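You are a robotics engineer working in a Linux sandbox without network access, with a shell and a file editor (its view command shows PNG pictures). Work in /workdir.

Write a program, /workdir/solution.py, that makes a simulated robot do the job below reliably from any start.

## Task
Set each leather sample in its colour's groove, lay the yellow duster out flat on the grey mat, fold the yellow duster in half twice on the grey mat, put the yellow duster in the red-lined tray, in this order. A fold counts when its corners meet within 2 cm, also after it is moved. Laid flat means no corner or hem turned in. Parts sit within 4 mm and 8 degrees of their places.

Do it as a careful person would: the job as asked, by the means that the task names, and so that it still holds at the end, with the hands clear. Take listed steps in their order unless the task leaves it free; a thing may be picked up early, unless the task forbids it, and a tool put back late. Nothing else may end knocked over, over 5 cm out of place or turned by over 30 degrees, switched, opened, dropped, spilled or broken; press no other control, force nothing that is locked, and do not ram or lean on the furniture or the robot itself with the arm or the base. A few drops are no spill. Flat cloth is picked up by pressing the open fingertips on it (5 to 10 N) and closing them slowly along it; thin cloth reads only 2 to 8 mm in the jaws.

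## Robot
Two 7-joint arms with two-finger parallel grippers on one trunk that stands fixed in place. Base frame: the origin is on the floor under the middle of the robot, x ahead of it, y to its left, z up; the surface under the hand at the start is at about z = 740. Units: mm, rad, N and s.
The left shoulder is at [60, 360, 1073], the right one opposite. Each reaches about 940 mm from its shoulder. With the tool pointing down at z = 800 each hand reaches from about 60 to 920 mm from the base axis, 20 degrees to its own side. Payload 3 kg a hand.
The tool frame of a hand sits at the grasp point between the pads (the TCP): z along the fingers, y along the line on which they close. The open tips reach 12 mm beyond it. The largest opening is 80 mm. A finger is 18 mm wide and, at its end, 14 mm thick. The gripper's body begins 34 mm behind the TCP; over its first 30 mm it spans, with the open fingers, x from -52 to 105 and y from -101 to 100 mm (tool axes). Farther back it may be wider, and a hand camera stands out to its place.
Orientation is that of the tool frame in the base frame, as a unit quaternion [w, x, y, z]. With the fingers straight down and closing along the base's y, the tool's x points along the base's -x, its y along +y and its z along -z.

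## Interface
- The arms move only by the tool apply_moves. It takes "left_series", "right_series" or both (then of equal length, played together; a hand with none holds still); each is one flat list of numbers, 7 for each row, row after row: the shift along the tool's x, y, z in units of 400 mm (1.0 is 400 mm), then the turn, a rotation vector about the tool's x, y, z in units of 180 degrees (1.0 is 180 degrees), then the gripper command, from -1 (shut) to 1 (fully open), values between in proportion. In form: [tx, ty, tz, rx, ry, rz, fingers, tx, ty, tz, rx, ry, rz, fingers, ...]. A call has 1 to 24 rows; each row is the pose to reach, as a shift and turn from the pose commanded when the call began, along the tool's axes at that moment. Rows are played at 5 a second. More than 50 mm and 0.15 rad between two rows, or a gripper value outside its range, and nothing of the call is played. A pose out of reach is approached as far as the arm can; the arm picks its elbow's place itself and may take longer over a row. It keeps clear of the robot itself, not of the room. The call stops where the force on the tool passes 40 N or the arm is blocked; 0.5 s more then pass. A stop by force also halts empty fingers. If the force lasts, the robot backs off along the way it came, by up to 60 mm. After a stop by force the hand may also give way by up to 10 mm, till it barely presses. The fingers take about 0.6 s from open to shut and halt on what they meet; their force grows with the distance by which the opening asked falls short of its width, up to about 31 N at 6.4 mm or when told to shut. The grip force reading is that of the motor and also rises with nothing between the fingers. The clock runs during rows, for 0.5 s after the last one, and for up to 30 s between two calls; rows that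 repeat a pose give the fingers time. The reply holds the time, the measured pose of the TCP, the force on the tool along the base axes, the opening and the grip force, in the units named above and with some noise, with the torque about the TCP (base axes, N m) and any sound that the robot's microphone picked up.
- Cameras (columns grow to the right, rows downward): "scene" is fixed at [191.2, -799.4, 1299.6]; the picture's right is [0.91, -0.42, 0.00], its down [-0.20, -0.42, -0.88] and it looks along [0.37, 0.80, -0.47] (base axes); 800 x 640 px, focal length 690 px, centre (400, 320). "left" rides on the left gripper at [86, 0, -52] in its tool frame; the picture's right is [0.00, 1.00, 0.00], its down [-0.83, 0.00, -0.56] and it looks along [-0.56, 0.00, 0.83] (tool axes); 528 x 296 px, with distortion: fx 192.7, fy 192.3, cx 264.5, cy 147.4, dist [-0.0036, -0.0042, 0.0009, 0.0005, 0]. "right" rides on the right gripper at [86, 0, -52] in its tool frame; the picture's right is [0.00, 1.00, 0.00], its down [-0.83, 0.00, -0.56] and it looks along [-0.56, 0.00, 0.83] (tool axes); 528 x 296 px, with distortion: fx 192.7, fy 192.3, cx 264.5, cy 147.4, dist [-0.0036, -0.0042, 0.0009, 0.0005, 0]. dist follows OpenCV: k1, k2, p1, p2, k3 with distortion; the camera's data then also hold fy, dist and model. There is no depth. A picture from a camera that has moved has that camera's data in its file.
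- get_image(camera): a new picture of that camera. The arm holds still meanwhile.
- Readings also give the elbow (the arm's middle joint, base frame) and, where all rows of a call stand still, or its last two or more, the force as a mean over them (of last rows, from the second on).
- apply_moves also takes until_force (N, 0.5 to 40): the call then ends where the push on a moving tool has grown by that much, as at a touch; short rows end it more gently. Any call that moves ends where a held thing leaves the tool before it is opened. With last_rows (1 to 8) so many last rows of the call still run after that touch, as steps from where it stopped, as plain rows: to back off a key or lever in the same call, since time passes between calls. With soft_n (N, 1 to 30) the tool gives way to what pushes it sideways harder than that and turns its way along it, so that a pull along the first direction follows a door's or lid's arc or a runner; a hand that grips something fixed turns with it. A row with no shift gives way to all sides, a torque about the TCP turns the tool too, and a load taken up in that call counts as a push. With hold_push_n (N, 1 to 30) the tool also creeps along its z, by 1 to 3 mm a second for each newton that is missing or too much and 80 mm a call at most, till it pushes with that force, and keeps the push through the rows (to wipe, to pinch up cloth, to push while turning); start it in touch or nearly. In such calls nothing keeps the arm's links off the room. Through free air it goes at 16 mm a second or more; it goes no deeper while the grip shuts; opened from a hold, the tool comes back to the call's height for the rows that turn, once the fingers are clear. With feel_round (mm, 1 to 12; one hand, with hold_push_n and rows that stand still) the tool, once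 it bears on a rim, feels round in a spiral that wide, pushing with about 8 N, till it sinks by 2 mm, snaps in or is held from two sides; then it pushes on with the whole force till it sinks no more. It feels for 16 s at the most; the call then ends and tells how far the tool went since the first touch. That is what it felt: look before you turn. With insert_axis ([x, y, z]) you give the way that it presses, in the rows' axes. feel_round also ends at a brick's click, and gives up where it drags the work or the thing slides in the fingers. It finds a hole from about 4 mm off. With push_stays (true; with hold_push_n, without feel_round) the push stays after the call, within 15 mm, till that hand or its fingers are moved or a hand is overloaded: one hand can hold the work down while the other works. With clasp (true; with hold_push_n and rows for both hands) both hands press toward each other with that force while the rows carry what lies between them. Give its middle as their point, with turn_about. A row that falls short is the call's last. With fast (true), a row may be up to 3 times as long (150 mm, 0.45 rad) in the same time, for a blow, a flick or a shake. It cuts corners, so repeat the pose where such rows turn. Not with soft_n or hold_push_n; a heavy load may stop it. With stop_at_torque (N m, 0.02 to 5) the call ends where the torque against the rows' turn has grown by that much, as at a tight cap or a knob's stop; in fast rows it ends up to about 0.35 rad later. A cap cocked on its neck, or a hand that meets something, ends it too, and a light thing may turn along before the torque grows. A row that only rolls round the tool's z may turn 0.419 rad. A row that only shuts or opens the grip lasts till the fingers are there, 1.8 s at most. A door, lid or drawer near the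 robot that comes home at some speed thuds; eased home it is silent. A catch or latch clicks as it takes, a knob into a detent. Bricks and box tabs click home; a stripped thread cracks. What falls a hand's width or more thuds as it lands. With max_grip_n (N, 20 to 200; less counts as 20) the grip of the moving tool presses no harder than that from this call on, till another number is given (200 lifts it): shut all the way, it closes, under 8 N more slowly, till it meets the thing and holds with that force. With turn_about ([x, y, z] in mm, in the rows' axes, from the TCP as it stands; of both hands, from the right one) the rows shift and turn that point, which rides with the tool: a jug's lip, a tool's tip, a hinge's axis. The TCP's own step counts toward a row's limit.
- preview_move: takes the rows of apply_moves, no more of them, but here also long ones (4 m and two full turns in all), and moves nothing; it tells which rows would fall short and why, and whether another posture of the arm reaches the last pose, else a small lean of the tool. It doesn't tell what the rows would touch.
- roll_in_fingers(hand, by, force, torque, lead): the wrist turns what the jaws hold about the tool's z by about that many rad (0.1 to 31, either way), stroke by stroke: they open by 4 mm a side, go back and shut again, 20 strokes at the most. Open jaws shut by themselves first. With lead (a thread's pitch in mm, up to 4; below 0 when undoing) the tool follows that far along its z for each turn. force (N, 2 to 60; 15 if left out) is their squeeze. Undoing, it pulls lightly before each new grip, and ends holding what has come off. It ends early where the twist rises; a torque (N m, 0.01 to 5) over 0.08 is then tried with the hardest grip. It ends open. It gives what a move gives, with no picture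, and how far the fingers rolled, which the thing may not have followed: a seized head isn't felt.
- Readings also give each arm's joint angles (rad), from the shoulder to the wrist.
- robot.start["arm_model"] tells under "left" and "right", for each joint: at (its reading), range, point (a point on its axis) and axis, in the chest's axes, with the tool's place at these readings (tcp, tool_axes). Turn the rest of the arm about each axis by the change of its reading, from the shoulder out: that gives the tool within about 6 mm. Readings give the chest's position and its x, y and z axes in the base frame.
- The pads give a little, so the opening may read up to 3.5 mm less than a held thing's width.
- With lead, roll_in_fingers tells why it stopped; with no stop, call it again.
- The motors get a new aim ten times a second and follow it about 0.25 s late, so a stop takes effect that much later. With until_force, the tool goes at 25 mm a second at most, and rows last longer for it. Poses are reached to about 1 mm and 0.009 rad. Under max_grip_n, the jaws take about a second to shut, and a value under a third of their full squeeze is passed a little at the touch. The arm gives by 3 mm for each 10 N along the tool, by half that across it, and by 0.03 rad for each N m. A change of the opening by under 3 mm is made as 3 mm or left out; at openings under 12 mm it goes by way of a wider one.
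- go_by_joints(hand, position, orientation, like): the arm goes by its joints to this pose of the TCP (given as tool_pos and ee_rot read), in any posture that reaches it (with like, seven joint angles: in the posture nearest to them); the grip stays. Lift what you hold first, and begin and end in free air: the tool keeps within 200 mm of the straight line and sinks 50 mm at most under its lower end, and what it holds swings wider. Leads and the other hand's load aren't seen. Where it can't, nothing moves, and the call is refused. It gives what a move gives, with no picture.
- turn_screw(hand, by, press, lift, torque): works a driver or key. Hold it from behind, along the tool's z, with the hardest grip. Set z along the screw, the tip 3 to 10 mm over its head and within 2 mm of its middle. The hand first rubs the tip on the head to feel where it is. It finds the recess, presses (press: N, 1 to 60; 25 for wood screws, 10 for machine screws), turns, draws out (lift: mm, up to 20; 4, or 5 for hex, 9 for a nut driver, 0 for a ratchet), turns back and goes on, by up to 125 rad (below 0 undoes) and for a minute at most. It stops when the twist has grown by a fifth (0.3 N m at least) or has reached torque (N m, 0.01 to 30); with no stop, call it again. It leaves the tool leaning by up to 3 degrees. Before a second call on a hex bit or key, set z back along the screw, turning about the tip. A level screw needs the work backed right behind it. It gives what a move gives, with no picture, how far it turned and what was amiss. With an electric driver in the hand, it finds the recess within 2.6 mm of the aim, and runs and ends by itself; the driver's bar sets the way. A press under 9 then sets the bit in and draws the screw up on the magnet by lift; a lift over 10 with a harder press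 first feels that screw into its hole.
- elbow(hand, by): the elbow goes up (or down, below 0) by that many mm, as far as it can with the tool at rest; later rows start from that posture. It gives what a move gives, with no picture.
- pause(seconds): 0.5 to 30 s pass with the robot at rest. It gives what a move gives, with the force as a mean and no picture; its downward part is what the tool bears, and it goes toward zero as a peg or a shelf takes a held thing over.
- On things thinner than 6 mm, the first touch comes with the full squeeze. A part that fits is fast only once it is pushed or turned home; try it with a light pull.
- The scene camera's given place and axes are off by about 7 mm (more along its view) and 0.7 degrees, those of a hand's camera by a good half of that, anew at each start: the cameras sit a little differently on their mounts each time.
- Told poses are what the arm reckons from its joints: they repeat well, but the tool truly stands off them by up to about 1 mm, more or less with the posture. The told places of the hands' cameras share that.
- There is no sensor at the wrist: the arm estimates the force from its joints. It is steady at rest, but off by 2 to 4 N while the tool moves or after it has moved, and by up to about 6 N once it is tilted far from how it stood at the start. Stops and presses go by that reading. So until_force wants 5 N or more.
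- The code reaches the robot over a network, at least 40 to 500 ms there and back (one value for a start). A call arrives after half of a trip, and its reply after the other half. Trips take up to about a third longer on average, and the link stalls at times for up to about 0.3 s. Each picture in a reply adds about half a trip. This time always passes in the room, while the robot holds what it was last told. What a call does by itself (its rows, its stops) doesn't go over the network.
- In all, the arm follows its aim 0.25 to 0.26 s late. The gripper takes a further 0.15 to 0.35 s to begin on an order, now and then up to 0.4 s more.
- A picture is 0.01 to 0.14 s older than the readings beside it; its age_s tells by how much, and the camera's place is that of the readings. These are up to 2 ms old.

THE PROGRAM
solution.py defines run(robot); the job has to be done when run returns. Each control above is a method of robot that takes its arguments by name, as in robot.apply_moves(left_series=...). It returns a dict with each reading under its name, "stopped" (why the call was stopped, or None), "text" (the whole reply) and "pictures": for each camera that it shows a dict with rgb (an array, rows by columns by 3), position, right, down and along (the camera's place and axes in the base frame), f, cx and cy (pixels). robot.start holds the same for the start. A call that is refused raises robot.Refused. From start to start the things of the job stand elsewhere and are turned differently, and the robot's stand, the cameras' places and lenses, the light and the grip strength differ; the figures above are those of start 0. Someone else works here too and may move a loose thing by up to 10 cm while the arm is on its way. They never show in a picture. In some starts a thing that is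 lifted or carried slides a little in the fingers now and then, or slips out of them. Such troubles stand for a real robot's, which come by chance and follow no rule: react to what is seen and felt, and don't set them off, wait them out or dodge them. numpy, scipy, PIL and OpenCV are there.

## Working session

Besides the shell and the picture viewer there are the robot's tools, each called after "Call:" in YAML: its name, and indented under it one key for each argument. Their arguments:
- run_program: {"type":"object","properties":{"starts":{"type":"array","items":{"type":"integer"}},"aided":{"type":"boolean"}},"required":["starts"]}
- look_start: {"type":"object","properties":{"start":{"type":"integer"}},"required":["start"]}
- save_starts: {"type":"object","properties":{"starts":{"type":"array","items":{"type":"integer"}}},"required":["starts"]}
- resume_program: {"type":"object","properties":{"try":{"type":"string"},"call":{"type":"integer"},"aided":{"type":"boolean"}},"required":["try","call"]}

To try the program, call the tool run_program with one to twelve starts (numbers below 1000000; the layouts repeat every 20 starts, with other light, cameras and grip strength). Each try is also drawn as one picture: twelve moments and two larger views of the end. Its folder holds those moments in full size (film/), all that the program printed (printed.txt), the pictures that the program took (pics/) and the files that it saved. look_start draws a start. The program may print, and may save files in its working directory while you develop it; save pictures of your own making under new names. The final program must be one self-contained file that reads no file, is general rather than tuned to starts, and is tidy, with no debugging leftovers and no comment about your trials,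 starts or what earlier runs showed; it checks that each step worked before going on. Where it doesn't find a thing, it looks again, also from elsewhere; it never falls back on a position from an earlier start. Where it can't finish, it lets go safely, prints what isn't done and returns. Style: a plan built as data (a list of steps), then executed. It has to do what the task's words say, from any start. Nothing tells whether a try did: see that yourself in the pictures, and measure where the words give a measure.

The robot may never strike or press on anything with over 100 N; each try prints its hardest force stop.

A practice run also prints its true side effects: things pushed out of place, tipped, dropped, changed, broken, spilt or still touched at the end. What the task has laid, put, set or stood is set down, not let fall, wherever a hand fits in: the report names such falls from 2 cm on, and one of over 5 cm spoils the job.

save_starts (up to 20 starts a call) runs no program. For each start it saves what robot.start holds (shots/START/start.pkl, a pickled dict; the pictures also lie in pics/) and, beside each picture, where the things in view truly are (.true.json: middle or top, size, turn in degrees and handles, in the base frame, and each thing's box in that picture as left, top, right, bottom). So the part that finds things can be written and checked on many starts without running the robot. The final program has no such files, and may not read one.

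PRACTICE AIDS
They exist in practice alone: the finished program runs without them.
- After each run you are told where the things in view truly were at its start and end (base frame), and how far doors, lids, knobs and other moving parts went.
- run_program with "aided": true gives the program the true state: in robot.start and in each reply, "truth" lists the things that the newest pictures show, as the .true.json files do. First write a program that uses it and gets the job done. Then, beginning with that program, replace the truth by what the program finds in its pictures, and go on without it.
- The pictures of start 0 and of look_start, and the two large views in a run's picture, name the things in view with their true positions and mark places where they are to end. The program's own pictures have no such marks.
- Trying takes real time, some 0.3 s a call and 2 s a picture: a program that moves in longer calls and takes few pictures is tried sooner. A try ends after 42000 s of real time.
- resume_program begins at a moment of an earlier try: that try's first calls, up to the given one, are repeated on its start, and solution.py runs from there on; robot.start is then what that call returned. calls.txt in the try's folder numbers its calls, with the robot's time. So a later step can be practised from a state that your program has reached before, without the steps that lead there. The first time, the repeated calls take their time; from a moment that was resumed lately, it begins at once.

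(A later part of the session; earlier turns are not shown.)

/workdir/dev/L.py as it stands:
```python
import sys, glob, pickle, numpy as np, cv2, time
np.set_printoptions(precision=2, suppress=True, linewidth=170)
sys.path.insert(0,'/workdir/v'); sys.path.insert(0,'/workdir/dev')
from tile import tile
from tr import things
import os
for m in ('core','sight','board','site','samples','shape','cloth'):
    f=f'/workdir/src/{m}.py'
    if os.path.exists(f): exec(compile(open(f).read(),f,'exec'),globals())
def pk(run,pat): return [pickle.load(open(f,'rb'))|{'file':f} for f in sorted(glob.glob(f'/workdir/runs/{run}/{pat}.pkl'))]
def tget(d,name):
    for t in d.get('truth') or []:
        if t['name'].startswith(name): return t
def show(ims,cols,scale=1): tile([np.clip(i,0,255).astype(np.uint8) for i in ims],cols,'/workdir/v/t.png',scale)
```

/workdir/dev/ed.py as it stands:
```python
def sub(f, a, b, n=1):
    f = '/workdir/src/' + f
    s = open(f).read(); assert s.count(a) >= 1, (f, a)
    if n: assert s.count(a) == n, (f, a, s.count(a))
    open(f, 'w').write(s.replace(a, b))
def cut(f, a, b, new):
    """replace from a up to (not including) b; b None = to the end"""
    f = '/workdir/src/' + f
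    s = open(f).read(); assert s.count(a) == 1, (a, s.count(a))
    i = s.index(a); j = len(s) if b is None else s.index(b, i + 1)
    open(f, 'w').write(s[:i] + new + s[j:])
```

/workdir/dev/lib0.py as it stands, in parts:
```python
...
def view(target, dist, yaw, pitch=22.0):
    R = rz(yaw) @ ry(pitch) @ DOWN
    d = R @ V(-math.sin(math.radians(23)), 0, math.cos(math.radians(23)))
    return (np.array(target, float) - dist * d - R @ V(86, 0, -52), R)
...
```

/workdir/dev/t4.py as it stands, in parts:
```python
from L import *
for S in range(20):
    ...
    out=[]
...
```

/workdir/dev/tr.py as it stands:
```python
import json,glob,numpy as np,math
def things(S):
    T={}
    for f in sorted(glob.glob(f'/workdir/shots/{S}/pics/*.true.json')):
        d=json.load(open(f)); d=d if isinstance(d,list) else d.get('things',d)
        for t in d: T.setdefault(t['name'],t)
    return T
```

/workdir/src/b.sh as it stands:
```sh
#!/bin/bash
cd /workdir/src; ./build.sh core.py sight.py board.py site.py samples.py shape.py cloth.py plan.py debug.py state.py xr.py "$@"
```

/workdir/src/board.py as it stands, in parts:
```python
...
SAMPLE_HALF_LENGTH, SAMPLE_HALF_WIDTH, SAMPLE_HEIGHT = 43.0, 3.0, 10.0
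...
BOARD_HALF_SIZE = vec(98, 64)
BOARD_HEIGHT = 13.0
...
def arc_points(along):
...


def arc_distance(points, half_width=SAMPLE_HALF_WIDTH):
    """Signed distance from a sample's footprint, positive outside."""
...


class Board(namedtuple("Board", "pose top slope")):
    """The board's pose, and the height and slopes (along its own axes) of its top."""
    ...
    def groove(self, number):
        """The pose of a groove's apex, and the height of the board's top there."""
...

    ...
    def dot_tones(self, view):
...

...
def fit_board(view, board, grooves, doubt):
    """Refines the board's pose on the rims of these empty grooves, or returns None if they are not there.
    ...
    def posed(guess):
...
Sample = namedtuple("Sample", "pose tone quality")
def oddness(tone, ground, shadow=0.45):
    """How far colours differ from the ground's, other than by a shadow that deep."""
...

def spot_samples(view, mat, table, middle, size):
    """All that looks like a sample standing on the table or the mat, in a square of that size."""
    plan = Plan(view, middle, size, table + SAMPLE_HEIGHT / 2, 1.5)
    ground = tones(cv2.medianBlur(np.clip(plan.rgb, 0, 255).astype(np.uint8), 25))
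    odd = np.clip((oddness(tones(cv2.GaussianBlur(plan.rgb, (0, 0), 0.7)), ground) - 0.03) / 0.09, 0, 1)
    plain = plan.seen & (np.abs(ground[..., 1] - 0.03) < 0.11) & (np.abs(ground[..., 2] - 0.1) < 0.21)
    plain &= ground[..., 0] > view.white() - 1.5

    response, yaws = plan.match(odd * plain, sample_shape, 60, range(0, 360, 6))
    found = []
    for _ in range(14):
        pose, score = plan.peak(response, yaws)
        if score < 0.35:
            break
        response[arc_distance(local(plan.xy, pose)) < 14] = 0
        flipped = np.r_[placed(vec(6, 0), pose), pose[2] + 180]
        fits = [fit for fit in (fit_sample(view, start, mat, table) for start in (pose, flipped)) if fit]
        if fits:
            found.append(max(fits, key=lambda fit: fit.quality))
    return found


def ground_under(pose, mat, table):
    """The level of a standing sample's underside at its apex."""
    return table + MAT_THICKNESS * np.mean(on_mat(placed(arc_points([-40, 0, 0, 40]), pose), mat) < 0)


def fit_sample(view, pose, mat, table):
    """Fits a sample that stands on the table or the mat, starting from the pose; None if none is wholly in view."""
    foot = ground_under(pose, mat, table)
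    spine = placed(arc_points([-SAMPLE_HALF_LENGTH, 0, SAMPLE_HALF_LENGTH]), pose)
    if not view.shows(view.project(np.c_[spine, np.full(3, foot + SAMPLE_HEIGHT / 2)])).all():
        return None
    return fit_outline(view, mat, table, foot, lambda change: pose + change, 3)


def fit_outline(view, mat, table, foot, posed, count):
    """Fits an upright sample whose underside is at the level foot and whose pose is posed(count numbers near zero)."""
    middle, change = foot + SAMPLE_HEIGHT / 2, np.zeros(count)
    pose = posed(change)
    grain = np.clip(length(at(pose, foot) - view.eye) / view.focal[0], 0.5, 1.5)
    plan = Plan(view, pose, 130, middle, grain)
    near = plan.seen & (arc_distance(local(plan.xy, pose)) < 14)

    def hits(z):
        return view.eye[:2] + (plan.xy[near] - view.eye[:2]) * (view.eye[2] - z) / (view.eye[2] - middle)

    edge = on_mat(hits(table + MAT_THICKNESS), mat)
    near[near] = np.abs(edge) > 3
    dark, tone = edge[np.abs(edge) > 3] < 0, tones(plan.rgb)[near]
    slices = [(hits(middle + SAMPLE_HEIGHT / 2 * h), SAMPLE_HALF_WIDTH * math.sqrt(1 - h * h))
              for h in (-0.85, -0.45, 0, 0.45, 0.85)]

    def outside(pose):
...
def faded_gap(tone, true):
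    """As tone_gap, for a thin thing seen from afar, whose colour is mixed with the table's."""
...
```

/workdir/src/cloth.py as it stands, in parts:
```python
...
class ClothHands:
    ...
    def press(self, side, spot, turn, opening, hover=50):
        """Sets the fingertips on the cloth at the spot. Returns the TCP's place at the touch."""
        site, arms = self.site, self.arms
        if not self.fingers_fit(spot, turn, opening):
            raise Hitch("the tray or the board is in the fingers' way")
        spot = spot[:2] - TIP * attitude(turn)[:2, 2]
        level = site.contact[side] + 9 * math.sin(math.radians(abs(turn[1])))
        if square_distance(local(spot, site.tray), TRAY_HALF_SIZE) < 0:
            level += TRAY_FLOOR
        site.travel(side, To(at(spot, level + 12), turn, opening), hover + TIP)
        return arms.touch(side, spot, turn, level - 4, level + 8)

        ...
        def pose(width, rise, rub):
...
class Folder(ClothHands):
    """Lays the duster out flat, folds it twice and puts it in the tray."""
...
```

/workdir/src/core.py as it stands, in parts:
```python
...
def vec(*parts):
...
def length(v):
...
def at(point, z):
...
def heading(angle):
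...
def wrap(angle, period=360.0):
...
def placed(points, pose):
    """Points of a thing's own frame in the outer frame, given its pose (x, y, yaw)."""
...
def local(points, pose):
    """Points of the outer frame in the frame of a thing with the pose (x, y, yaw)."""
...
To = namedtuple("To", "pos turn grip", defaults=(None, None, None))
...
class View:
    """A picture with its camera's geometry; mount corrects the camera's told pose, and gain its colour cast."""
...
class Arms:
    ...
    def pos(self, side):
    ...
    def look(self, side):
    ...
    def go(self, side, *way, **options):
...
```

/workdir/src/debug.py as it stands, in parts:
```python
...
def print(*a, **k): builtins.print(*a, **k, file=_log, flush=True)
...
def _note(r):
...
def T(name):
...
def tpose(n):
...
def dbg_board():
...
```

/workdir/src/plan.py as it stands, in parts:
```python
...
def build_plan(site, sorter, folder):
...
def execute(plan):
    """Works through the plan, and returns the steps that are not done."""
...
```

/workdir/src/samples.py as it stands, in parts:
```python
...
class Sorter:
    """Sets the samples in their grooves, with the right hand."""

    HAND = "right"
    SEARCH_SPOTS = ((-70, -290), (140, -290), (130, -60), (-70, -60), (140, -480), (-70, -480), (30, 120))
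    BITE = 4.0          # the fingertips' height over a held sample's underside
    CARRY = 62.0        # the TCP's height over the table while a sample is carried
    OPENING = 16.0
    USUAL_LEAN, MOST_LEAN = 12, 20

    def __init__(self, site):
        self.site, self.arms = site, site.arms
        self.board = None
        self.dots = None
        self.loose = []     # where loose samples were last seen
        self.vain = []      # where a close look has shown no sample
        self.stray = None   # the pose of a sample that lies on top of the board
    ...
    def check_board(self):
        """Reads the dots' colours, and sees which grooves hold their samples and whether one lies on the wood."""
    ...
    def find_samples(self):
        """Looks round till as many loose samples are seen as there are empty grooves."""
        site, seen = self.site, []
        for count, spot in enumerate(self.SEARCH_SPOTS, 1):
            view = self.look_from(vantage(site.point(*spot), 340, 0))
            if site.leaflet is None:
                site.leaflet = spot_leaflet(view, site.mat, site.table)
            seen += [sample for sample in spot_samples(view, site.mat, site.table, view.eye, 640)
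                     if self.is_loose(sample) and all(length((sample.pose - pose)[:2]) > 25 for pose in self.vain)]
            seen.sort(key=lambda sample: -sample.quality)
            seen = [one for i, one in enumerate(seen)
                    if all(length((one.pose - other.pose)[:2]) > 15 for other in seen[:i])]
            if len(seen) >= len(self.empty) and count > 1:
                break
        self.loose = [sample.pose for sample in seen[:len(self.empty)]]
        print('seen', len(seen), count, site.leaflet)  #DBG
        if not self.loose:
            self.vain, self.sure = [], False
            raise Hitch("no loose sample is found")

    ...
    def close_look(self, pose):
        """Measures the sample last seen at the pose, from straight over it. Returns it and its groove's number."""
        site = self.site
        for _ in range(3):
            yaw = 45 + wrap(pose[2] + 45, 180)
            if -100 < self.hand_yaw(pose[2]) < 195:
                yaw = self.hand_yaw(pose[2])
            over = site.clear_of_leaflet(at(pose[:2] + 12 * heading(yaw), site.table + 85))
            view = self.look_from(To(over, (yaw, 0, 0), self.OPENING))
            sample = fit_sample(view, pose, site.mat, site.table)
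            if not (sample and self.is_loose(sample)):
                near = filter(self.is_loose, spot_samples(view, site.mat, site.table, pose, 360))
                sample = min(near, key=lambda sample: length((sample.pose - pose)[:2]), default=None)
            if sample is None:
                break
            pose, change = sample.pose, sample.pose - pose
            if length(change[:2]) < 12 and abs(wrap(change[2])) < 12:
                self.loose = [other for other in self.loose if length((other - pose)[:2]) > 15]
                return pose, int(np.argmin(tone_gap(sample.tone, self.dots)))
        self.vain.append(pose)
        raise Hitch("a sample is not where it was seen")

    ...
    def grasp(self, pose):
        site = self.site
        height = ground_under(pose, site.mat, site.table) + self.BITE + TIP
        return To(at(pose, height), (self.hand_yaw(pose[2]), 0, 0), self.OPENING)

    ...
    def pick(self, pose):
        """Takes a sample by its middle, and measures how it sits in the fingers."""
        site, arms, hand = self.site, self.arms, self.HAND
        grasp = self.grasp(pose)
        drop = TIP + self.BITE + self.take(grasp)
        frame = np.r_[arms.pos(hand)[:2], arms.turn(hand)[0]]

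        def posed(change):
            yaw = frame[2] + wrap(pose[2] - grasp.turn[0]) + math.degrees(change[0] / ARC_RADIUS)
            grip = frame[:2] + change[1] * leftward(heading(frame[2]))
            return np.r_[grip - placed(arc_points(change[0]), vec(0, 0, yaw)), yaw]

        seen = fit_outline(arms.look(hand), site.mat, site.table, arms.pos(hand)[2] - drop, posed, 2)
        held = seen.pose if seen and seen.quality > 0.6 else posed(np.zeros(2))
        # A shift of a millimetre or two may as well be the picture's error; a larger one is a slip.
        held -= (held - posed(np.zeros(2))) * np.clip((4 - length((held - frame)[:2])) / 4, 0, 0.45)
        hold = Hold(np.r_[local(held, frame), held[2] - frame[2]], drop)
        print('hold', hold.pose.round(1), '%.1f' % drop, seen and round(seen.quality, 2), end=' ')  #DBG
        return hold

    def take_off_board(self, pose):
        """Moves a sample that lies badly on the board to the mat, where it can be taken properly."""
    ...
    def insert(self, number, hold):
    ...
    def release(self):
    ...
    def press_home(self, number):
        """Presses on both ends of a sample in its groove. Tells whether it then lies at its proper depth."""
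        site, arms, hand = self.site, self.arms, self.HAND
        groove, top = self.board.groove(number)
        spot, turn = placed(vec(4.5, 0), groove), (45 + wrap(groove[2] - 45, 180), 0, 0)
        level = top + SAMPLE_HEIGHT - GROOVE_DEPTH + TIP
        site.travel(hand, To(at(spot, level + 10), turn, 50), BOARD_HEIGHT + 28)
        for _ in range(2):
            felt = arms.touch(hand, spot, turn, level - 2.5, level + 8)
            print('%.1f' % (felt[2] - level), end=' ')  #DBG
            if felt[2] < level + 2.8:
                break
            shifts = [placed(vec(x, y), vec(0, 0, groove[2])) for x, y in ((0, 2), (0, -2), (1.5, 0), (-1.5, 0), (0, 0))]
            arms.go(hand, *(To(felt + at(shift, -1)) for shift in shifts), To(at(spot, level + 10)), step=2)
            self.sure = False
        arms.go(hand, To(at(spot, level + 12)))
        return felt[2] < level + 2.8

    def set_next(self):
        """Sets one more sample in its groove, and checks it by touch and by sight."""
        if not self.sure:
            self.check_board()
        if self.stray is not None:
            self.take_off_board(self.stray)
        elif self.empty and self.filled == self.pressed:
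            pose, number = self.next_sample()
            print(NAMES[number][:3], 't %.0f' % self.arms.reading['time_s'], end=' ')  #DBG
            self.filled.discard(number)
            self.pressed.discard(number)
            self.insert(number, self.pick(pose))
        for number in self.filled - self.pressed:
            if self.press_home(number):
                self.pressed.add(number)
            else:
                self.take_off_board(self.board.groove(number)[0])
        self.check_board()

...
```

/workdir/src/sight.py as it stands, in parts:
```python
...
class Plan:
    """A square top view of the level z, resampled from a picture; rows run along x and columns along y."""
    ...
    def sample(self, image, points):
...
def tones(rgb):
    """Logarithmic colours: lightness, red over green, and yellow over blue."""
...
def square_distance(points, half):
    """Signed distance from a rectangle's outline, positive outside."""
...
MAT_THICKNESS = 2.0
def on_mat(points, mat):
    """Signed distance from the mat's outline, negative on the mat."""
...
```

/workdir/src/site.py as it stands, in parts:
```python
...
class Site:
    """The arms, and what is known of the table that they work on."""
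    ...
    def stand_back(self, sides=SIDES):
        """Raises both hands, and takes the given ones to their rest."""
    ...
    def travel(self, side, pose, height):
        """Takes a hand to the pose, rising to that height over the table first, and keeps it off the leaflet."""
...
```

```bash
cd /workdir/src; PYTHONPATH=../dev python3 - <<'E'
from ed import *
sub('samples.py','Tells whether it then lies at its proper depth.','Returns how far it then stands over its proper depth.')
sub('samples.py','level - 2.5, level + 8)','level - 4, level + 8)')
sub('samples.py','        return felt[2] < level + 2.8\n','        return felt[2] - level\n')
sub('samples.py','            if felt[2] < level + 2.8:\n','            if felt[2] - level < self.DEPTH_PLAY:\n')
sub('samples.py','''            if self.press_home(number):
                self.pressed.add(number)
            else:
                self.take_off_board(self.board.groove(number)[0])
''','''            excess = self.press_home(number)
            if excess < self.DEPTH_PLAY:
                self.pressed.add(number)
            else:
                self.take_off_board(self.board.groove(number)[0])
            if abs(excess) > self.DEPTH_PLAY:
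                self.filled.discard(number)
''')
sub('samples.py','''    OPENING = 16.0
''','''    DEPTH_PLAY = 2.8    # how far from its proper depth a seated sample may be felt
    OPENING = 16.0
''')
E
cat > x33.py <<'E'
def run(robot):
  try:
    _note(robot.start)
    site = Site(robot); fo = Folder(site); so = Sorter(site); a = site.arms
    plan = build_plan(site, so, fo); execute(plan[:1]); so.check_board(); so.find_samples()
    def put(n, pose):
        p, _ = so.close_look(tpose(n)); so.pick(p); g = so.grasp(pose)
        site.travel('right', To(g.pos + (0, 0, 14), g.turn), 62); a.go('right', To(g.pos + (0, 0, 0.5)), step=3, until_force=5); so.release()
    def shove(n, d):
        a.look('right'); t = tpose(n); g = so.grasp(t); s = at(placed(vec(-20, 0), t), g.pos[2] - 2)
        site.travel('right', To(s, g.turn, 0), 62); a.go('right', To(s + at((d + 3) * heading(t[2]), 0)), step=3, until_force=6); a.go('right', To(s), To(s + (0, 0, 40)))
    b = so.board.pose
    put(0, np.r_[placed(vec(-20, 64 + 30), b), b[2] - 90]); shove(0, 16)
    t = tpose(3); put(2, np.r_[placed(vec(-30, 22), t), t[2]]); shove(2, 15)
    so.loose = []; so.check_board(); so.find_samples()
    print('\nSET', local(tpose(0), b), local(tpose(2), tpose(3)))
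    print('UNDONE' if execute(plan[:9]) else 'DONE', site.arms.reading['time_s']); dbg_board(); site.stand_back()
  except Exception as e: print(traceback.format_exc()[-400:])
  print(round(_time.time() - _T0))
E
./b.sh x33.py
```

```text
built
```

Call:
run_program:
  starts: [78]
  aided: true

```text
start 78: the program ran to its end; ended at 104 s after 56 calls; force stops 1, the hardest at 40 N; side effects: sample silver is still touched; picture: runs/130_start78/film.png
truly, at the start (base frame, mm): grooved sample board middle [447.0, -352.0, 746.0], turned -90.0 degrees; tan leather sample middle [757.0, -364.0, 745.0], turned 93.0 degrees; black leather sample middle [629.0, -400.0, 745.0], turned -88.0 degrees; red leather sample middle [751.0, -441.0, 745.0], turned 83.0 degrees; teal leather sample middle [599.0, -272.0, 745.0], turned -99.0 degrees; brown studded leather sample middle [633.0, -448.0, 745.0], turned 84.0 degrees; silver glitter leather sample middle [572.0, -362.0, 745.0], turned -86.0 degrees; pink glitter leather sample middle [724.0, -271.0, 745.0], turned 68.0 degrees; yellow duster middle [737.0, 257.0, 756.0], its own corners [[821.0, 305.0, 741.0], [831.0, 221.0, 747.0], [648.0, 252.0, 741.0], [727.0, 352.0, 741.0]], 27% lying open; grey mat top [567.0, -40.0, 742.0], turned 90.0 degrees; cloth tray top [477.0, 287.0, 744.0], turned -89.0 degrees; red-lined tray middle [477.0, 287.0, 752.0], turned -89.0 degrees; sample leaflet middle [934.0, -328.0, 873.0], turned -90.0 degrees; folded teal t-shirt middle [523.0, -602.0, 771.0], turned -89.0 degrees
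truly, at the end (base frame, mm): grooved sample board middle [447.0, -352.0, 746.0], turned -90.0 degrees; tan leather sample middle [536.0, -332.0, 747.0], turned -110.0 degrees; black leather sample middle [629.0, -400.0, 745.0], turned -88.0 degrees; red leather sample middle [751.0, -441.0, 745.0], turned 83.0 degrees; teal leather sample middle [599.0, -272.0, 745.0], turned -99.0 degrees; brown studded leather sample middle [633.0, -448.0, 745.0], turned 84.0 degrees; silver glitter leather sample middle [573.0, -359.0, 745.0], turned -85.0 degrees; pink glitter leather sample middle [724.0, -271.0, 745.0], turned 68.0 degrees; yellow duster middle [737.0, 257.0, 756.0], its own corners [[821.0, 305.0, 741.0], [831.0, 221.0, 747.0], [648.0, 252.0, 741.0], [727.0, 352.0, 741.0]], 27% lying open; grey mat top [567.0, -40.0, 742.0], turned 90.0 degrees; folded teal t-shirt middle [526.0, -598.0, 750.0], turned -91.0 degrees; folded teal t-shirt middle [523.0, -602.0, 771.0], turned -89.0 degrees; red-lined tray middle [477.0, 287.0, 752.0], turned -89.0 degrees; blue-lined tray middle [732.0, -605.0, 750.0], turned -90.0 degrees; sample leaflet middle [934.0, -328.0, 873.0], turned -90.0 degrees
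```

```bash
cd /workdir; cat > s.sh <<'E'
#!/bin/bash
for f in /workdir/runs/$1*/log.txt; do echo "== $f"; grep -v "^$" $f | sed -E 's/untwist \[[^]]*\] \[[^]]*\] None//g; s/>> set_next: //; s/Could not set leather//; s/hold \[.*short/short/' | cut -c1-260; done
E
chmod +x s.sh; ./s.sh 130
```

```text
== /workdir/runs/130_start78/log.txt
>> get_bearings: left [] 755.4 right [] 754.4 check [] stray 0.01
seen 8 2 [ 839.76 -330.88    0.  ]
took 0.2 5.3 hold [  0.   -0.1 -90. ] 16.5 0.97 STOP 103.8 ['go:313', 'travel:867', 'shove:2263', 'run:2265'] stopped in row 19 (right hand): the force on the tool passed its limit at 40 N (the readings are from after th
FORCE [('right', array([ 541.5, -331. ,  786.3]), array([ 529.4, -351.2,  762.5]), array([160.,   0.,  -0.]), 9.9, [0.0, -0.3, 1.4], [-0.367, 0.475, 0.298, 2.436, -0.506, 0.279, -2.405])] e stop); the commanded pose is now the measured one
self.move({side: way}, **options)
           ~~~~~~~~~^^^^^^^^^^^^^^^^^^^^^^^^
  File "solution.py", line 2153, in move
    r = _move(self, ways, *a, **k)
  File "solution.py", line 304, in move
    raise Hitch(stopped)
<run_path>.Hitch: stopped in row 19 (right hand): the force on the tool passed its limit at 40 N (the readings are from after the stop); the commanded pose is now the measured one
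73
```

```bash
cd /workdir/src; PYTHONPATH=../dev python3 - <<'E'
from ed import *
sub('x33.py','''    b = so.board.pose
''','''    for n in (5, 1, 4):
        p, k = so.close_look(tpose(n)); so.insert(k, so.pick(p))
    b = so.board.pose
''')
sub('x33.py','t = tpose(3); put(2, np.r_[placed(vec(-30, 22), t), t[2]]); shove(2, 15)','t = vec(660, -420, -90); put(3, t); put(2, np.r_[placed(vec(-32, 22), t), t[2]]); shove(2, 17)')
E
./b.sh x33.py
```

```text
built
```

Call:
run_program:
  starts: [78]
  aided: true

```text
start 78: the program ran to its end; ended at 607 s after 316 calls; force stops 0; side effects: none; picture: runs/131_start78/film.png
truly, at the start (base frame, mm): grooved sample board middle [447.0, -352.0, 746.0], turned -90.0 degrees; tan leather sample middle [757.0, -364.0, 745.0], turned 93.0 degrees; black leather sample middle [629.0, -400.0, 745.0], turned -88.0 degrees; red leather sample middle [751.0, -441.0, 745.0], turned 83.0 degrees; teal leather sample middle [599.0, -272.0, 745.0], turned -99.0 degrees; brown studded leather sample middle [633.0, -448.0, 745.0], turned 84.0 degrees; silver glitter leather sample middle [572.0, -362.0, 745.0], turned -86.0 degrees; pink glitter leather sample middle [724.0, -271.0, 745.0], turned 68.0 degrees; yellow duster middle [737.0, 257.0, 756.0], its own corners [[821.0, 305.0, 741.0], [831.0, 221.0, 747.0], [648.0, 252.0, 741.0], [727.0, 352.0, 741.0]], 27% lying open; grey mat top [567.0, -40.0, 742.0], turned 90.0 degrees; cloth tray top [477.0, 287.0, 744.0], turned -89.0 degrees; red-lined tray middle [477.0, 287.0, 752.0], turned -89.0 degrees; sample leaflet middle [934.0, -328.0, 873.0], turned -90.0 degrees; folded teal t-shirt middle [523.0, -602.0, 771.0], turned -89.0 degrees
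truly, at the end (base frame, mm): grooved sample board middle [446.0, -351.0, 746.0], turned -90.0 degrees; tan leather sample middle [524.0, -331.0, 745.0], turned 180.0 degrees; black leather sample middle [446.0, -302.0, 753.0], turned -90.0 degrees; red leather sample middle [682.0, -412.0, 745.0], turned -90.0 degrees; teal leather sample middle [658.0, -424.0, 745.0], turned -89.0 degrees; brown studded leather sample middle [447.0, -376.0, 753.0], turned -91.0 degrees; silver glitter leather sample middle [445.0, -402.0, 753.0], turned -90.0 degrees; pink glitter leather sample middle [447.0, -426.0, 753.0], turned -91.0 degrees; yellow duster middle [737.0, 257.0, 756.0], its own corners [[821.0, 305.0, 741.0], [831.0, 221.0, 747.0], [648.0, 252.0, 741.0], [727.0, 352.0, 741.0]], 27% lying open; grey mat top [567.0, -40.0, 742.0], turned 90.0 degrees; cloth tray top [477.0, 287.0, 744.0], turned -89.0 degrees; folded teal t-shirt middle [523.0, -602.0, 771.0], turned -89.0 degrees; red-lined tray middle [477.0, 287.0, 752.0], turned -89.0 degrees; folded teal t-shirt middle [526.0, -598.0, 750.0], turned -91.0 degrees; pink tin middle [507.0, -805.0, 755.0], turned -90.0 degrees; blue-lined tray middle [732.0, -605.0, 750.0], turned -90.0 degrees
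```

```bash
cd /workdir; ./s.sh 131 | sed -n '/SET/,$p'
```

```text
SET [-20.07  80.9 ] [-11.58  24.28]
-0.0 -0.1 -0.3 check [1, 4, 5] stray 0.01
pin t 257 took -0.1 6.2 short 0.0 w 6.2 -0.5 check [1, 4, 5, 6] stray 0.01
 sample 5 of 7 in its groove yet: a sample is not where it was seen
seen 1 7 [ 838.79 -331.17    0.  ]
 sample 5 of 7 in its groove yet: a sample is not where it was seen
seen 1 7 [ 838.79 -331.17    0.  ]
 sample 5 of 7 in its groove yet: a sample is not where it was seen
seen 0 7 [ 838.79 -331.17    0.  ]
 sample 5 of 7 in its groove yet: no loose sample is found
check [1, 4, 5, 6] stray 0.01
seen 0 7 [ 838.79 -331.17    0.  ]
 sample 5 of 7 in its groove yet: no loose sample is found
check [1, 4, 5, 6] stray 0.01
seen 0 7 [ 838.79 -331.17    0.  ]
 sample 5 of 7 in its groove yet: no loose sample is found
check [1, 4, 5, 6] stray 0.01
seen 0 7 [ 838.79 -331.17    0.  ]
 sample 5 of 7 in its groove yet: no loose sample is found
check [1, 4, 5, 6] stray 0.01
seen 1 7 [ 838.79 -331.17    0.  ]
 sample 5 of 7 in its groove yet: a sample is not where it was seen
 seen 0 7 [ 838.79 -331.17    0.  ]
 sample 5 of 7 in its groove yet: no loose sample is found
check [1, 4, 5, 6] stray 0.01
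seen 0 7 [ 838.79 -331.17    0.  ]
 sample 5 of 7 in its groove yet: no loose sample is found
UNDONE 601.5
tan [58.5 82.1] -90.0 0 -3.0 | bla [0.4 0. ] 0.0 0 5.0 | red [ 85.4 236. ] 0.0 0 -3.0 | tea [ 72.4 211.9] 1.0 0 -3.0 | bro [-0.6  1.1] -1.0 0 5.0 | sil [ 0.4 -1. ] 0.0 0 5.0 | pin [-0.6  1.1] -1.0 0 5.0 | 
461
```

```bash
cd /workdir/dev; sed -n '/^    edge = on_mat(hits/,/^def spot_leaflet/p' ../src/board.py; sed -n '/^class Plan/,/^def tones/p' ../src/sight.py; cat > t2.py <<'E'
from L import *
ims=[]
P=pk('131_start78','*')
for d in P:
    n=int(d['file'].split('/')[-1][:3]); tag=d['file'].split('/')[-1][6:-4]
    if n<28 or n>44 or tag not in('find_samples','close_look'): continue
    v=View(d,d['mount'],d['gain']); mat=vec(567,-40,0)
    S=spot_samples(v,mat,740,v.eye,640)
    print(n,tag,[(s.pose.round().tolist(),round(s.quality,2)) for s in S if s.quality>0.3])
    if tag=='close_look' or len(ims)<2: ims.append(np.asarray(d['rgb'])[:210])
show(ims[:6],2)
E
python3 t2.py
```

```text
    edge = on_mat(hits(table + MAT_THICKNESS), mat)
    near[near] = np.abs(edge) > 3
    dark, tone = edge[np.abs(edge) > 3] < 0, tones(plan.rgb)[near]
    slices = [(hits(middle + SAMPLE_HEIGHT / 2 * h), SAMPLE_HALF_WIDTH * math.sqrt(1 - h * h))
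              for h in (-0.85, -0.45, 0, 0.45, 0.85)]

    def outside(pose):
        return np.min([arc_distance(local(points, pose), half_width) for points, half_width in slices], axis=0)

    def misfit(change, cover):
        return 0.5 - 0.5 * np.tanh(outside(posed(change)) / grain) - cover

    for _ in range(3):
        distance = outside(pose)
        core = distance < -1.2
        if core.sum() < 20:
            return None
        own, cover, white = np.median(tone[core], axis=0), np.zeros(len(tone)), view.white()
        for part, darkness, most in ((dark, 1.0, 2.0 if foot < table + 10 else 0.4), (~dark, 0.0, 0.4)):
            if np.sum(part & (distance > 5)) > 10:
                ground = np.median(tone[part & (distance > 5)], axis=0)
                shadow = 0.45 if own[0] < ground[0] - 0.3 else 1.2
                cover[part] = oddness(tone[part], ground, shadow) / np.clip(oddness(own, ground), 0.11, most)
                white = max(white, ground[0] + darkness)
        fit = optimize.least_squares(misfit, change, args=(np.clip((cover - 0.3) / 0.5, 0, 1),), max_nfev=15)
        change, pose = fit.x, posed(fit.x)
    distance = outside(pose)
    quality = 1 - np.sum(fit.fun[distance < 6] ** 2) / max(np.sum(distance < 0), 1)
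    return Sample(pose, own - (white, 0, 0), quality) if quality > 0.3 else None


def tone_gap(one, other):
    return np.linalg.norm((one - other) * (0.5, 1, 1), axis=-1)


def faded_gap(tone, true):
    """As tone_gap, for a thin thing seen from afar, whose colour is mixed with the table's."""
    return min(tone_gap(tone, TABLE_TONE + part * (true - TABLE_TONE)) for part in (0.65, 0.8, 0.95, 1.1))


def spot_leaflet(view, mat, table):
class Plan:
    """A square top view of the level z, resampled from a picture; rows run along x and columns along y."""

    def __init__(self, view, middle, size, z, scale):
        self.scale = scale
        steps = np.arange(-size / 2, size / 2, scale)
        self.origin = np.asarray(middle[:2], float) + steps[0]
        self.xy = np.stack(np.meshgrid(middle[0] + steps, middle[1] + steps, indexing="ij"), -1)
        pixels = view.project(np.dstack([self.xy, np.full(self.xy.shape[:2], z)]))
        self.seen = view.shows(pixels)
        self.rgb = view.colours(pixels)

    def point(self, cell):
        return self.origin + np.asarray(cell, float) * self.scale

    def sample(self, image, points):
        cells = (np.asarray(points, float)[..., :2] - self.origin) / self.scale
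        return ndimage.map_coordinates(np.asarray(image, np.float32), np.moveaxis(cells, -1, 0), order=1)

    def stencil(self, shape, yaw, reach):
        """The function shape, of points in a thing's own frame, as a filter kernel for that yaw."""
        steps = np.arange(-round(reach / self.scale), round(reach / self.scale) + 1) * self.scale
        grid = np.stack(np.meshgrid(steps, steps, indexing="ij"), -1)
        return shape(local(grid, vec(0, 0, yaw))).astype(np.float32)

    def match(self, image, shape, reach, yaws):
        """For each cell, the best response of the image to the shape and the yaw that gives it."""
        image = np.asarray(image, np.float32)
        best, best_yaw = np.full(image.shape, -np.inf, np.float32), np.zeros(image.shape)
        for yaw in yaws:
            response = cv2.filter2D(image, -1, self.stencil(shape, yaw, reach), borderType=cv2.BORDER_CONSTANT)
            best_yaw[response > best] = yaw
            best = np.maximum(best, response)
        return best, best_yaw

    def peak(self, response, yaws):
        cell = np.unravel_index(np.argmax(response), response.shape)
        return np.r_[self.point(cell), yaws[cell]], float(response[cell])


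def tones(rgb):
29 close_look [([750.0, -445.0, 83.0], np.float64(0.86)), ([696.0, -631.0, 184.0], np.float64(0.53)), ([690.0, -587.0, 361.0], np.float64(0.46)), ([665.0, -648.0, 182.0], np.float64(0.57))]
33 find_samples []
34 find_samples [([723.0, -275.0, 68.0], np.float64(0.94)), ([658.0, -419.0, 272.0], np.float64(0.53)), ([677.0, -410.0, 276.0], np.float64(0.34)), ([722.0, -528.0, 274.0], np.float64(0.52)), ([601.0, -504.0, 253.0], np.float64(0.47))]
35 find_samples [([724.0, -275.0, 68.0], np.float64(0.96)), ([658.0, -420.0, 272.0], np.float64(0.6)), ([656.0, -412.0, 287.0], np.float64(0.73)), ([680.0, -421.0, 95.0], np.float64(0.55))]
36 find_samples [([518.0, -241.0, 451.0], np.float64(0.83)), ([365.0, -237.0, 286.0], np.float64(0.53))]
37 find_samples [([659.0, -419.0, 272.0], np.float64(0.52)), ([784.0, -570.0, 361.0], np.float64(0.43)), ([682.0, -408.0, 272.0], np.float64(0.48)), ([579.0, -707.0, 286.0], np.float64(0.33)), ([850.0, -495.0, 180.0], np.float64(0.76))]
38 find_samples []
39 find_samples [([524.0, -242.0, 447.0], np.float64(0.68))]
41 close_look [([722.0, -274.0, 68.0], np.float64(0.96)), ([657.0, -420.0, 272.0], np.float64(0.67)), ([654.0, -417.0, 117.0], np.float64(0.4)), ([681.0, -421.0, 94.0], np.float64(0.45))]
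```

View /workdir/v/t.png

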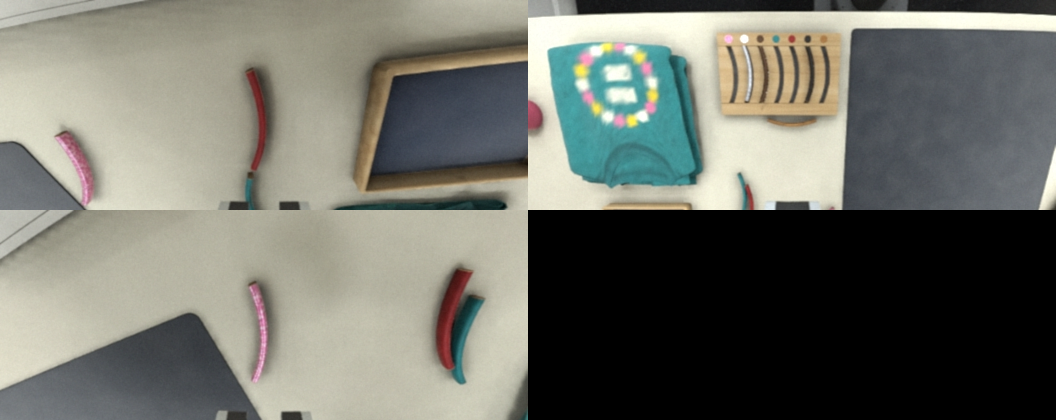

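```bash
cd /workdir/src; cp board.py board_v1.bak; PYTHONPATH=../dev python3 - <<'E'
from ed import *
cut('board.py','def spot_samples(view, mat, table, middle, size):','    odd = np.clip((oddness(tones(cv2.Gauss','''def shows_board(plan, view, site, z):
    """Which cells of a plan of the level z show the board."""
    rays = (plan.xy - view.eye[:2]) / (view.eye[2] - z)
    hits = np.array([view.eye[:2] + rays * (view.eye[2] - site.table - height) for height in (0, BOARD_HEIGHT)])
    return square_distance(local(hits, site.board), BOARD_HALF_SIZE).min(0) < 3


def spot_samples(view, site, middle, size):
    """All that looks like a sample standing on the table or the mat, in a square of that size."""
    plan = Plan(view, middle, size, site.table + SAMPLE_HEIGHT / 2, 1.5)
    board = shows_board(plan, view, site, site.table + SAMPLE_HEIGHT / 2)
    beside = ndimage.binary_dilation(board, iterations=20) & ~board & plan.seen & (on_mat(plan.xy, site.mat) > 0)
    if beside.any():
        plan.rgb[board] = np.median(plan.rgb[beside], axis=0)
    ground = tones(cv2.medianBlur(np.clip(plan.rgb, 0, 255).astype(np.uint8), 25))
''')
sub('board.py','fit_sample(view, start, mat, table)','fit_sample(view, site, start)')
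cut('board.py','def ground_under(pose, mat, table):','    spine = placed(arc_points([-SAMPLE_HALF_LENGTH, 0','''def ground_under(pose, site):
    """The level of a standing sample's underside at its apex."""
    return site.table + MAT_THICKNESS * np.mean(on_mat(placed(arc_points([-40, 0, 0, 40]), pose), site.mat) < 0)


def fit_sample(view, site, pose):
    """Fits a sample that stands on the table or the mat, starting from the pose; None if none is wholly in view."""
    foot = ground_under(pose, site)
''')
sub('board.py','fit_outline(view, mat, table, foot,','fit_outline(view, site, foot,',2)
sub('board.py','(arc_distance(local(plan.xy, pose)) < 14)\n\n    def hits','(arc_distance(local(plan.xy, pose)) < 14) & ~shows_board(plan, view, site, middle)\n\n    def hits')
sub('board.py','on_mat(hits(table + MAT_THICKNESS), mat)','on_mat(hits(site.table + MAT_THICKNESS), site.mat)')
sub('board.py','foot < table + 10','foot < site.table + 10')
sub('board.py','''                shadow = 0.45 if own[0] < ground[0] - 0.3 else 1.2
                cover[part] = oddness(tone[part], ground, shadow) / np.clip(oddness(own, ground), 0.11, most)
''','''                shadow = 0.45 if own[0] < ground[0] - 0.3 and length((own - ground)[1:]) < 0.45 else 1.2
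                # A hue that is no blend of the sample's and the ground's belongs to a neighbour.
                blends = np.linspace(ground, 1.5 * own - 0.5 * ground, 12)[:, None]
                blended = np.linalg.norm((tone[part] - blends)[..., 1:], axis=-1).min(0) < 0.18
                cover[part] = blended * oddness(tone[part], ground, shadow) / np.clip(oddness(own, ground), 0.11, most)
''')
sub('samples.py','spot_samples(view, site.mat, site.table,','spot_samples(view, site,',2)
sub('samples.py','fit_sample(view, pose, site.mat, site.table)','fit_sample(view, site, pose)')
sub('samples.py','ground_under(pose, site.mat, site.table)','ground_under(pose, site)',2)
sub('samples.py','fit_outline(arms.look(hand), site.mat, site.table,','fit_outline(arms.look(hand), site,')
sub('samples.py','''        site = self.site
        height = ground_under(pose, site)''','''        height = ground_under(pose, self.site)''')
E
cd ../dev; cat > t3.py <<'E'
from L import *
from types import SimpleNamespace as NS
O=dict(globals()); exec(open('/workdir/src/board_v1.bak').read(),O)
NAMES = ('tan', 'black', 'red l', 'teal', 'brown', 'silver', 'pink')
st={}
for run in sorted(glob.glob('/workdir/runs/'+sys.argv[1]+'*')):
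    r=run.split('/')[-1]; T={}; dots=None
    for d in pk(r,'*'):
        for t in d['truth'] or []: T[t['name']]=t
        tag=d['file'].split('/')[-1][6:-4]; n=int(d['file'].split('/')[-1][:3])
        if tag not in('find_samples','close_look','view_board'): continue
        v=View(d,d['mount'],d['gain']); m=T['grey mat']; B=T['grooved sample board']
        site=NS(mat=vec(*m['top'][:2],wrap(m['yaw'],90)),table=740,board=vec(*B['centre'][:2],B['yaw']))
        if tag=='view_board':
            if dots is None: dots=fit_board(v,Board(site.board,B['foot_top_z'][1],np.zeros(2)),range(7),10).dot_tones(v)
            continue
        if r.startswith('131') and not 33<=n<52: continue
        tr={i:np.r_[placed(vec(-4.1,0),vec(*t['centre'][:2],t['yaw'])),t['yaw']] for i,nm in enumerate(NAMES) for k,t in T.items() if k.startswith(nm) and 'leather' in k}
        size=640 if tag[0]=='f' else 360
        for ver,S in (('old',O['spot_samples'](v,site.mat,740,v.eye,size)),('new',spot_samples(v,site,v.eye,size))):
            S=[s for s in S if square_distance(local(s.pose,site.board),BOARD_HALF_SIZE)>3 and s.quality>(0.6 if on_mat(s.pose,site.mat)<0 else 0.75) and min(faded_gap(s.tone,dot) for dot in dots)<0.25]
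            for s in S:
                i=min(tr,key=lambda i:length((tr[i]-s.pose)[:2])); e=length((tr[i]-s.pose)[:2]); a=abs(wrap(tr[i][2]-s.pose[2]))
                st.setdefault((tag[:5],i if e<10 and a<10 else 9,ver),[]).append((e,a,s.quality))
for k in sorted(st): a=np.array(st[k]); print(*k,len(a),a.mean(0) if k[1]<9 else '',end='\n' if k[2]=='old' else '  |  ')
E
python3 t3.py 129; echo; python3 t3.py 131
```

```text
close 0 new 14 [1.1  0.22 0.95]  |  close 0 old 15 [1.18 0.28 0.93]
close 1 new 13 [1.56 0.32 0.95]  |  close 1 old 13 [1.04 0.27 0.95]
close 2 new 14 [1.71 0.37 0.91]  |  close 2 old 15 [1.42 0.42 0.9 ]
close 3 new 15 [2.56 0.55 0.94]  |  close 3 old 16 [1.59 0.25 0.92]
close 4 new 16 [0.83 0.34 0.95]  |  close 4 old 18 [1.06 0.43 0.94]
close 5 new 20 [1.96 0.7  0.94]  |  close 5 old 19 [1.35 0.88 0.95]
close 6 new 11 [1.65 0.29 0.95]  |  close 6 old 11 [0.99 0.19 0.96]
close 9 new 3   |  close 9 old 5 
find_ 0 new 8 [0.86 0.27 0.95]  |  find_ 0 old 8 [0.88 0.25 0.95]
find_ 1 new 12 [0.98 0.36 0.86]  |  find_ 1 old 12 [0.97 0.36 0.86]
find_ 2 new 8 [0.91 0.26 0.9 ]  |  find_ 2 old 8 [0.91 0.26 0.9 ]
find_ 3 new 13 [1.33 0.44 0.92]  |  find_ 3 old 13 [1.32 0.43 0.92]
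find_ 4 new 13 [1.   0.35 0.9 ]  |  find_ 4 old 13 [1.   0.35 0.9 ]
find_ 5 new 13 [1.43 0.32 0.95]  |  find_ 5 old 13 [1.42 0.31 0.95]
find_ 6 new 9 [0.8  0.27 0.94]  |  find_ 6 old 10 [0.77 0.26 0.93]
find_ 9 new 5   |  find_ 9 old 10 

close 0 new 1 [1.5  0.64 0.91]  |  close 3 new 1 [2.42 1.41 0.9 ]  |  close 6 new 1 [1.25 0.23 0.96]  |  close 6 old 1 [0.48 0.22 0.96]
find_ 0 new 9 [0.92 0.71 0.94]  |  find_ 2 new 2 [0.29 0.25 0.85]  |  find_ 2 old 1 [0.75 2.31 0.79]
find_ 3 new 6 [1.2  0.75 0.87]  |  find_ 6 new 2 [1.   0.23 0.95]  |  find_ 6 old 2 [1.   0.23 0.95]
find_ 9 new 1   |  find_ 9 old 2 
```

```bash
cd /workdir/dev; python3 - <<'E'
s=open('t3.py').read()
i=s.index("        size=640")
s=s[:i]+'''        if tag!='close_look': continue
        tcp=np.array(d['reading']['right_tool_pos'][:2]); i=min(tr,key=lambda i:length(tr[i][:2]-tcp))
        if length(tr[i][:2]-tcp)>60 or square_distance(local(tr[i],site.board),BOARD_HALF_SIZE)<0: continue
        for e0 in ((2,2,2),(-2,-2,-2),(1,-4,0)):
          for ver,s in (('old',O['fit_sample'](v,tr[i]+e0,site.mat,740)),('new',fit_sample(v,site,tr[i]+e0))):
            if s: st.setdefault((i,ver),[]).append((*local(s.pose,tr[i]),wrap(s.pose[2]-tr[i][2]),s.quality))
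for k in sorted(st): a=np.array(st[k]); print(*k,len(a),np.sqrt((a**2).mean(0)),a[:,3].min().round(2),end='\\n' if k[1]=='old' else '  |  ')
'''
open('t4.py','w').write(s)
E
python3 t4.py '12[89]'
```

```text
0 new 36 [1.49 1.08 0.52 0.89] 0.33  |  0 old 36 [0.93 1.   0.43 0.94] 0.89
1 new 33 [0.89 1.78 0.34 0.94] 0.9  |  1 old 33 [0.89 1.13 0.4  0.95] 0.91
2 new 34 [1.27 1.91 0.8  0.91] 0.4  |  2 old 36 [0.69 1.45 0.66 0.92] 0.88
3 new 31 [1.28 2.17 0.5  0.92] 0.3  |  3 old 36 [0.52 1.86 0.35 0.93] 0.89
4 new 40 [1.24 0.94 0.55 0.92] 0.34  |  4 old 42 [0.67 1.01 0.38 0.96] 0.89
5 new 42 [0.65 1.53 0.71 0.95] 0.91  |  5 old 42 [0.65 0.89 1.04 0.96] 0.9
6 new 36 [0.9  1.38 0.33 0.94] 0.45  |  6 old 36 [0.58 0.86 0.27 0.96] 0.9
```

```bash
cd /workdir/src; PYTHONPATH=../dev python3 - <<'E'
from ed import *
cut('board.py','''    for _ in range(3):
        distance = outside(pose)
        core''','\n\ndef tone_gap','''    # A poor fit is taken further on the assumption that something lies right beside the sample.
    for stage in range(5):
        distance, crowded = outside(pose), stage > 2
        core = distance < -1.2
        if core.sum() < 20:
            return None
        own, cover, white = np.median(tone[core], axis=0), np.zeros(len(tone)), view.white()
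        for part, darkness, most in ((dark, 1.0, 2.0 if foot < site.table + 10 else 0.4), (~dark, 0.0, 0.4)):
            if np.sum(part & (distance > 5)) > 10:
                ground = np.median(tone[part & (distance > 5)], axis=0)
                cover[part] = likeness(tone[part], own, ground, most, crowded)
                white = max(white, ground[0] + darkness)
        fit = optimize.least_squares(misfit, change, args=(cover,), max_nfev=15)
        change, pose = fit.x, posed(fit.x)
        distance = outside(pose)
        quality = 1 - np.sum(fit.fun[distance < 6] ** 2) / max(np.sum(distance < 0), 1)
        if stage == 2 and quality > 0.8:
            break
    return Sample(pose, own - (white, 0, 0), quality) if quality > 0.3 else None


def likeness(tone, own, ground, most, crowded):
    """How much of each pixel a sample of the tone own covers; a contrast to the ground counts up to most."""
    shadow = 0.45 if own[0] < ground[0] - 0.3 and not (crowded and length((own - ground)[1:]) > 0.45) else 1.2
    cover = oddness(tone, ground, shadow) / np.clip(oddness(own, ground), 0.11, most)
    if crowded:
        blends = np.linspace(ground, 1.5 * own - 0.5 * ground, 12)[:, None]
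        cover *= np.linalg.norm((tone - blends)[..., 1:], axis=-1).min(0) < 0.18
    return np.clip((cover - 0.3) / 0.5, 0, 1)
''')
E
cd ../dev; python3 t4.py '12[89]' | cut -c1-48 | tr '\n' ' '; echo; python3 t3.py 131; python3 t3.py 129 | grep " 9 "; grep -n "" ../runs/131_start78/calls.txt | sed -n '130,150p' | cut -d: -f2 | tr '\n' ';'
```

```text
0 new 36 [0.93 1.   0.43 0.94] 0.89  |  0 old 36 1 new 33 [0.89 1.13 0.4  0.95] 0.91  |  1 old 33 2 new 36 [0.69 1.45 0.66 0.92] 0.88  |  2 old 36 3 new 36 [0.52 1.86 0.35 0.93] 0.89  |  3 old 36 4 new 42 [0.67 1.01 0.38 0.96] 0.89  |  4 old 42 5 new 42 [0.65 0.89 1.04 0.96] 0.9  |  5 old 42  6 new 36 [0.58 0.86 0.27 0.96] 0.9  |  6 old 36  
close 0 new 1 [1.41 0.35 0.83]  |  close 3 new 1 [2.24 1.36 0.9 ]  |  close 6 new 1 [0.48 0.22 0.96]  |  close 6 old 1 [0.48 0.22 0.96]
close 9 new 1   |  find_ 0 new 12 [0.91 0.6  0.93]  |  find_ 2 new 9 [1.26 1.63 0.91]  |  find_ 2 old 1 [0.75 2.31 0.79]
find_ 3 new 6 [1.18 0.69 0.87]  |  find_ 6 new 2 [1.   0.23 0.95]  |  find_ 6 old 2 [1.   0.23 0.95]
find_ 9 new 4   |  find_ 9 old 2 
close 9 new 7   |  close 9 old 5 
find_ 9 new 14   |  find_ 9 old 10 
130 216.6 s apply_moves;131 216.7 s get_image;132 221.1 s apply_moves;133 221.2 s get_image;134 224.7 s apply_moves;135 224.8 s get_image;136 230.7 s apply_moves;137 230.8 s get_image;138 236.0 s apply_moves;139 238.2 s apply_moves;140 239.1 s apply_moves;141 240.4 s apply_moves;142 242.4 s apply_moves;143 243.2 s apply_moves;144 244.3 s apply_moves;145 246.4 s apply_moves;146 247.2 s apply_moves;147 250.8 s apply_moves;148 250.9 s get_image;149 256.7 s apply_moves;150 256.9 s get_image;
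```

```bash
cd /workdir/src; ./b.sh x33.py
```

```text
built
```

Call:
run_program:
  starts: [78]
  aided: true

```text
start 78: the program ran to its end; ended at 499 s after 291 calls; force stops 0; side effects: none; picture: runs/132_start78/film.png
truly, at the start (base frame, mm): grooved sample board middle [447.0, -352.0, 746.0], turned -90.0 degrees; tan leather sample middle [757.0, -364.0, 745.0], turned 93.0 degrees; black leather sample middle [629.0, -400.0, 745.0], turned -88.0 degrees; red leather sample middle [751.0, -441.0, 745.0], turned 83.0 degrees; teal leather sample middle [599.0, -272.0, 745.0], turned -99.0 degrees; brown studded leather sample middle [633.0, -448.0, 745.0], turned 84.0 degrees; silver glitter leather sample middle [572.0, -362.0, 745.0], turned -86.0 degrees; pink glitter leather sample middle [724.0, -271.0, 745.0], turned 68.0 degrees; yellow duster middle [737.0, 257.0, 756.0], its own corners [[821.0, 305.0, 741.0], [831.0, 221.0, 747.0], [648.0, 252.0, 741.0], [727.0, 352.0, 741.0]], 27% lying open; grey mat top [567.0, -40.0, 742.0], turned 90.0 degrees; cloth tray top [477.0, 287.0, 744.0], turned -89.0 degrees; red-lined tray middle [477.0, 287.0, 752.0], turned -89.0 degrees; sample leaflet middle [934.0, -328.0, 873.0], turned -90.0 degrees; folded teal t-shirt middle [523.0, -602.0, 771.0], turned -89.0 degrees
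truly, at the end (base frame, mm): grooved sample board middle [436.0, -351.0, 746.0], turned -91.0 degrees; tan leather sample middle [437.0, -277.0, 753.0], turned -91.0 degrees; black leather sample middle [438.0, -302.0, 753.0], turned -91.0 degrees; red leather sample middle [437.0, -326.0, 753.0], turned -91.0 degrees; teal leather sample middle [437.0, -352.0, 753.0], turned -91.0 degrees; brown studded leather sample middle [435.0, -377.0, 753.0], turned -90.0 degrees; silver glitter leather sample middle [437.0, -402.0, 753.0], turned -91.0 degrees; pink glitter leather sample middle [436.0, -427.0, 753.0], turned -91.0 degrees; yellow duster middle [737.0, 257.0, 756.0], its own corners [[821.0, 305.0, 741.0], [831.0, 221.0, 747.0], [648.0, 252.0, 741.0], [727.0, 352.0, 741.0]], 27% lying open; grey mat top [567.0, -40.0, 742.0], turned 90.0 degrees; cloth tray top [477.0, 287.0, 744.0], turned -89.0 degrees; folded teal t-shirt middle [523.0, -602.0, 771.0], turned -89.0 degrees; red-lined tray middle [477.0, 287.0, 752.0], turned -89.0 degrees; folded teal t-shirt middle [526.0, -598.0, 750.0], turned -91.0 degrees; pink tin middle [507.0, -805.0, 755.0], turned -90.0 degrees; blue-lined tray middle [732.0, -605.0, 750.0], turned -90.0 degrees
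```

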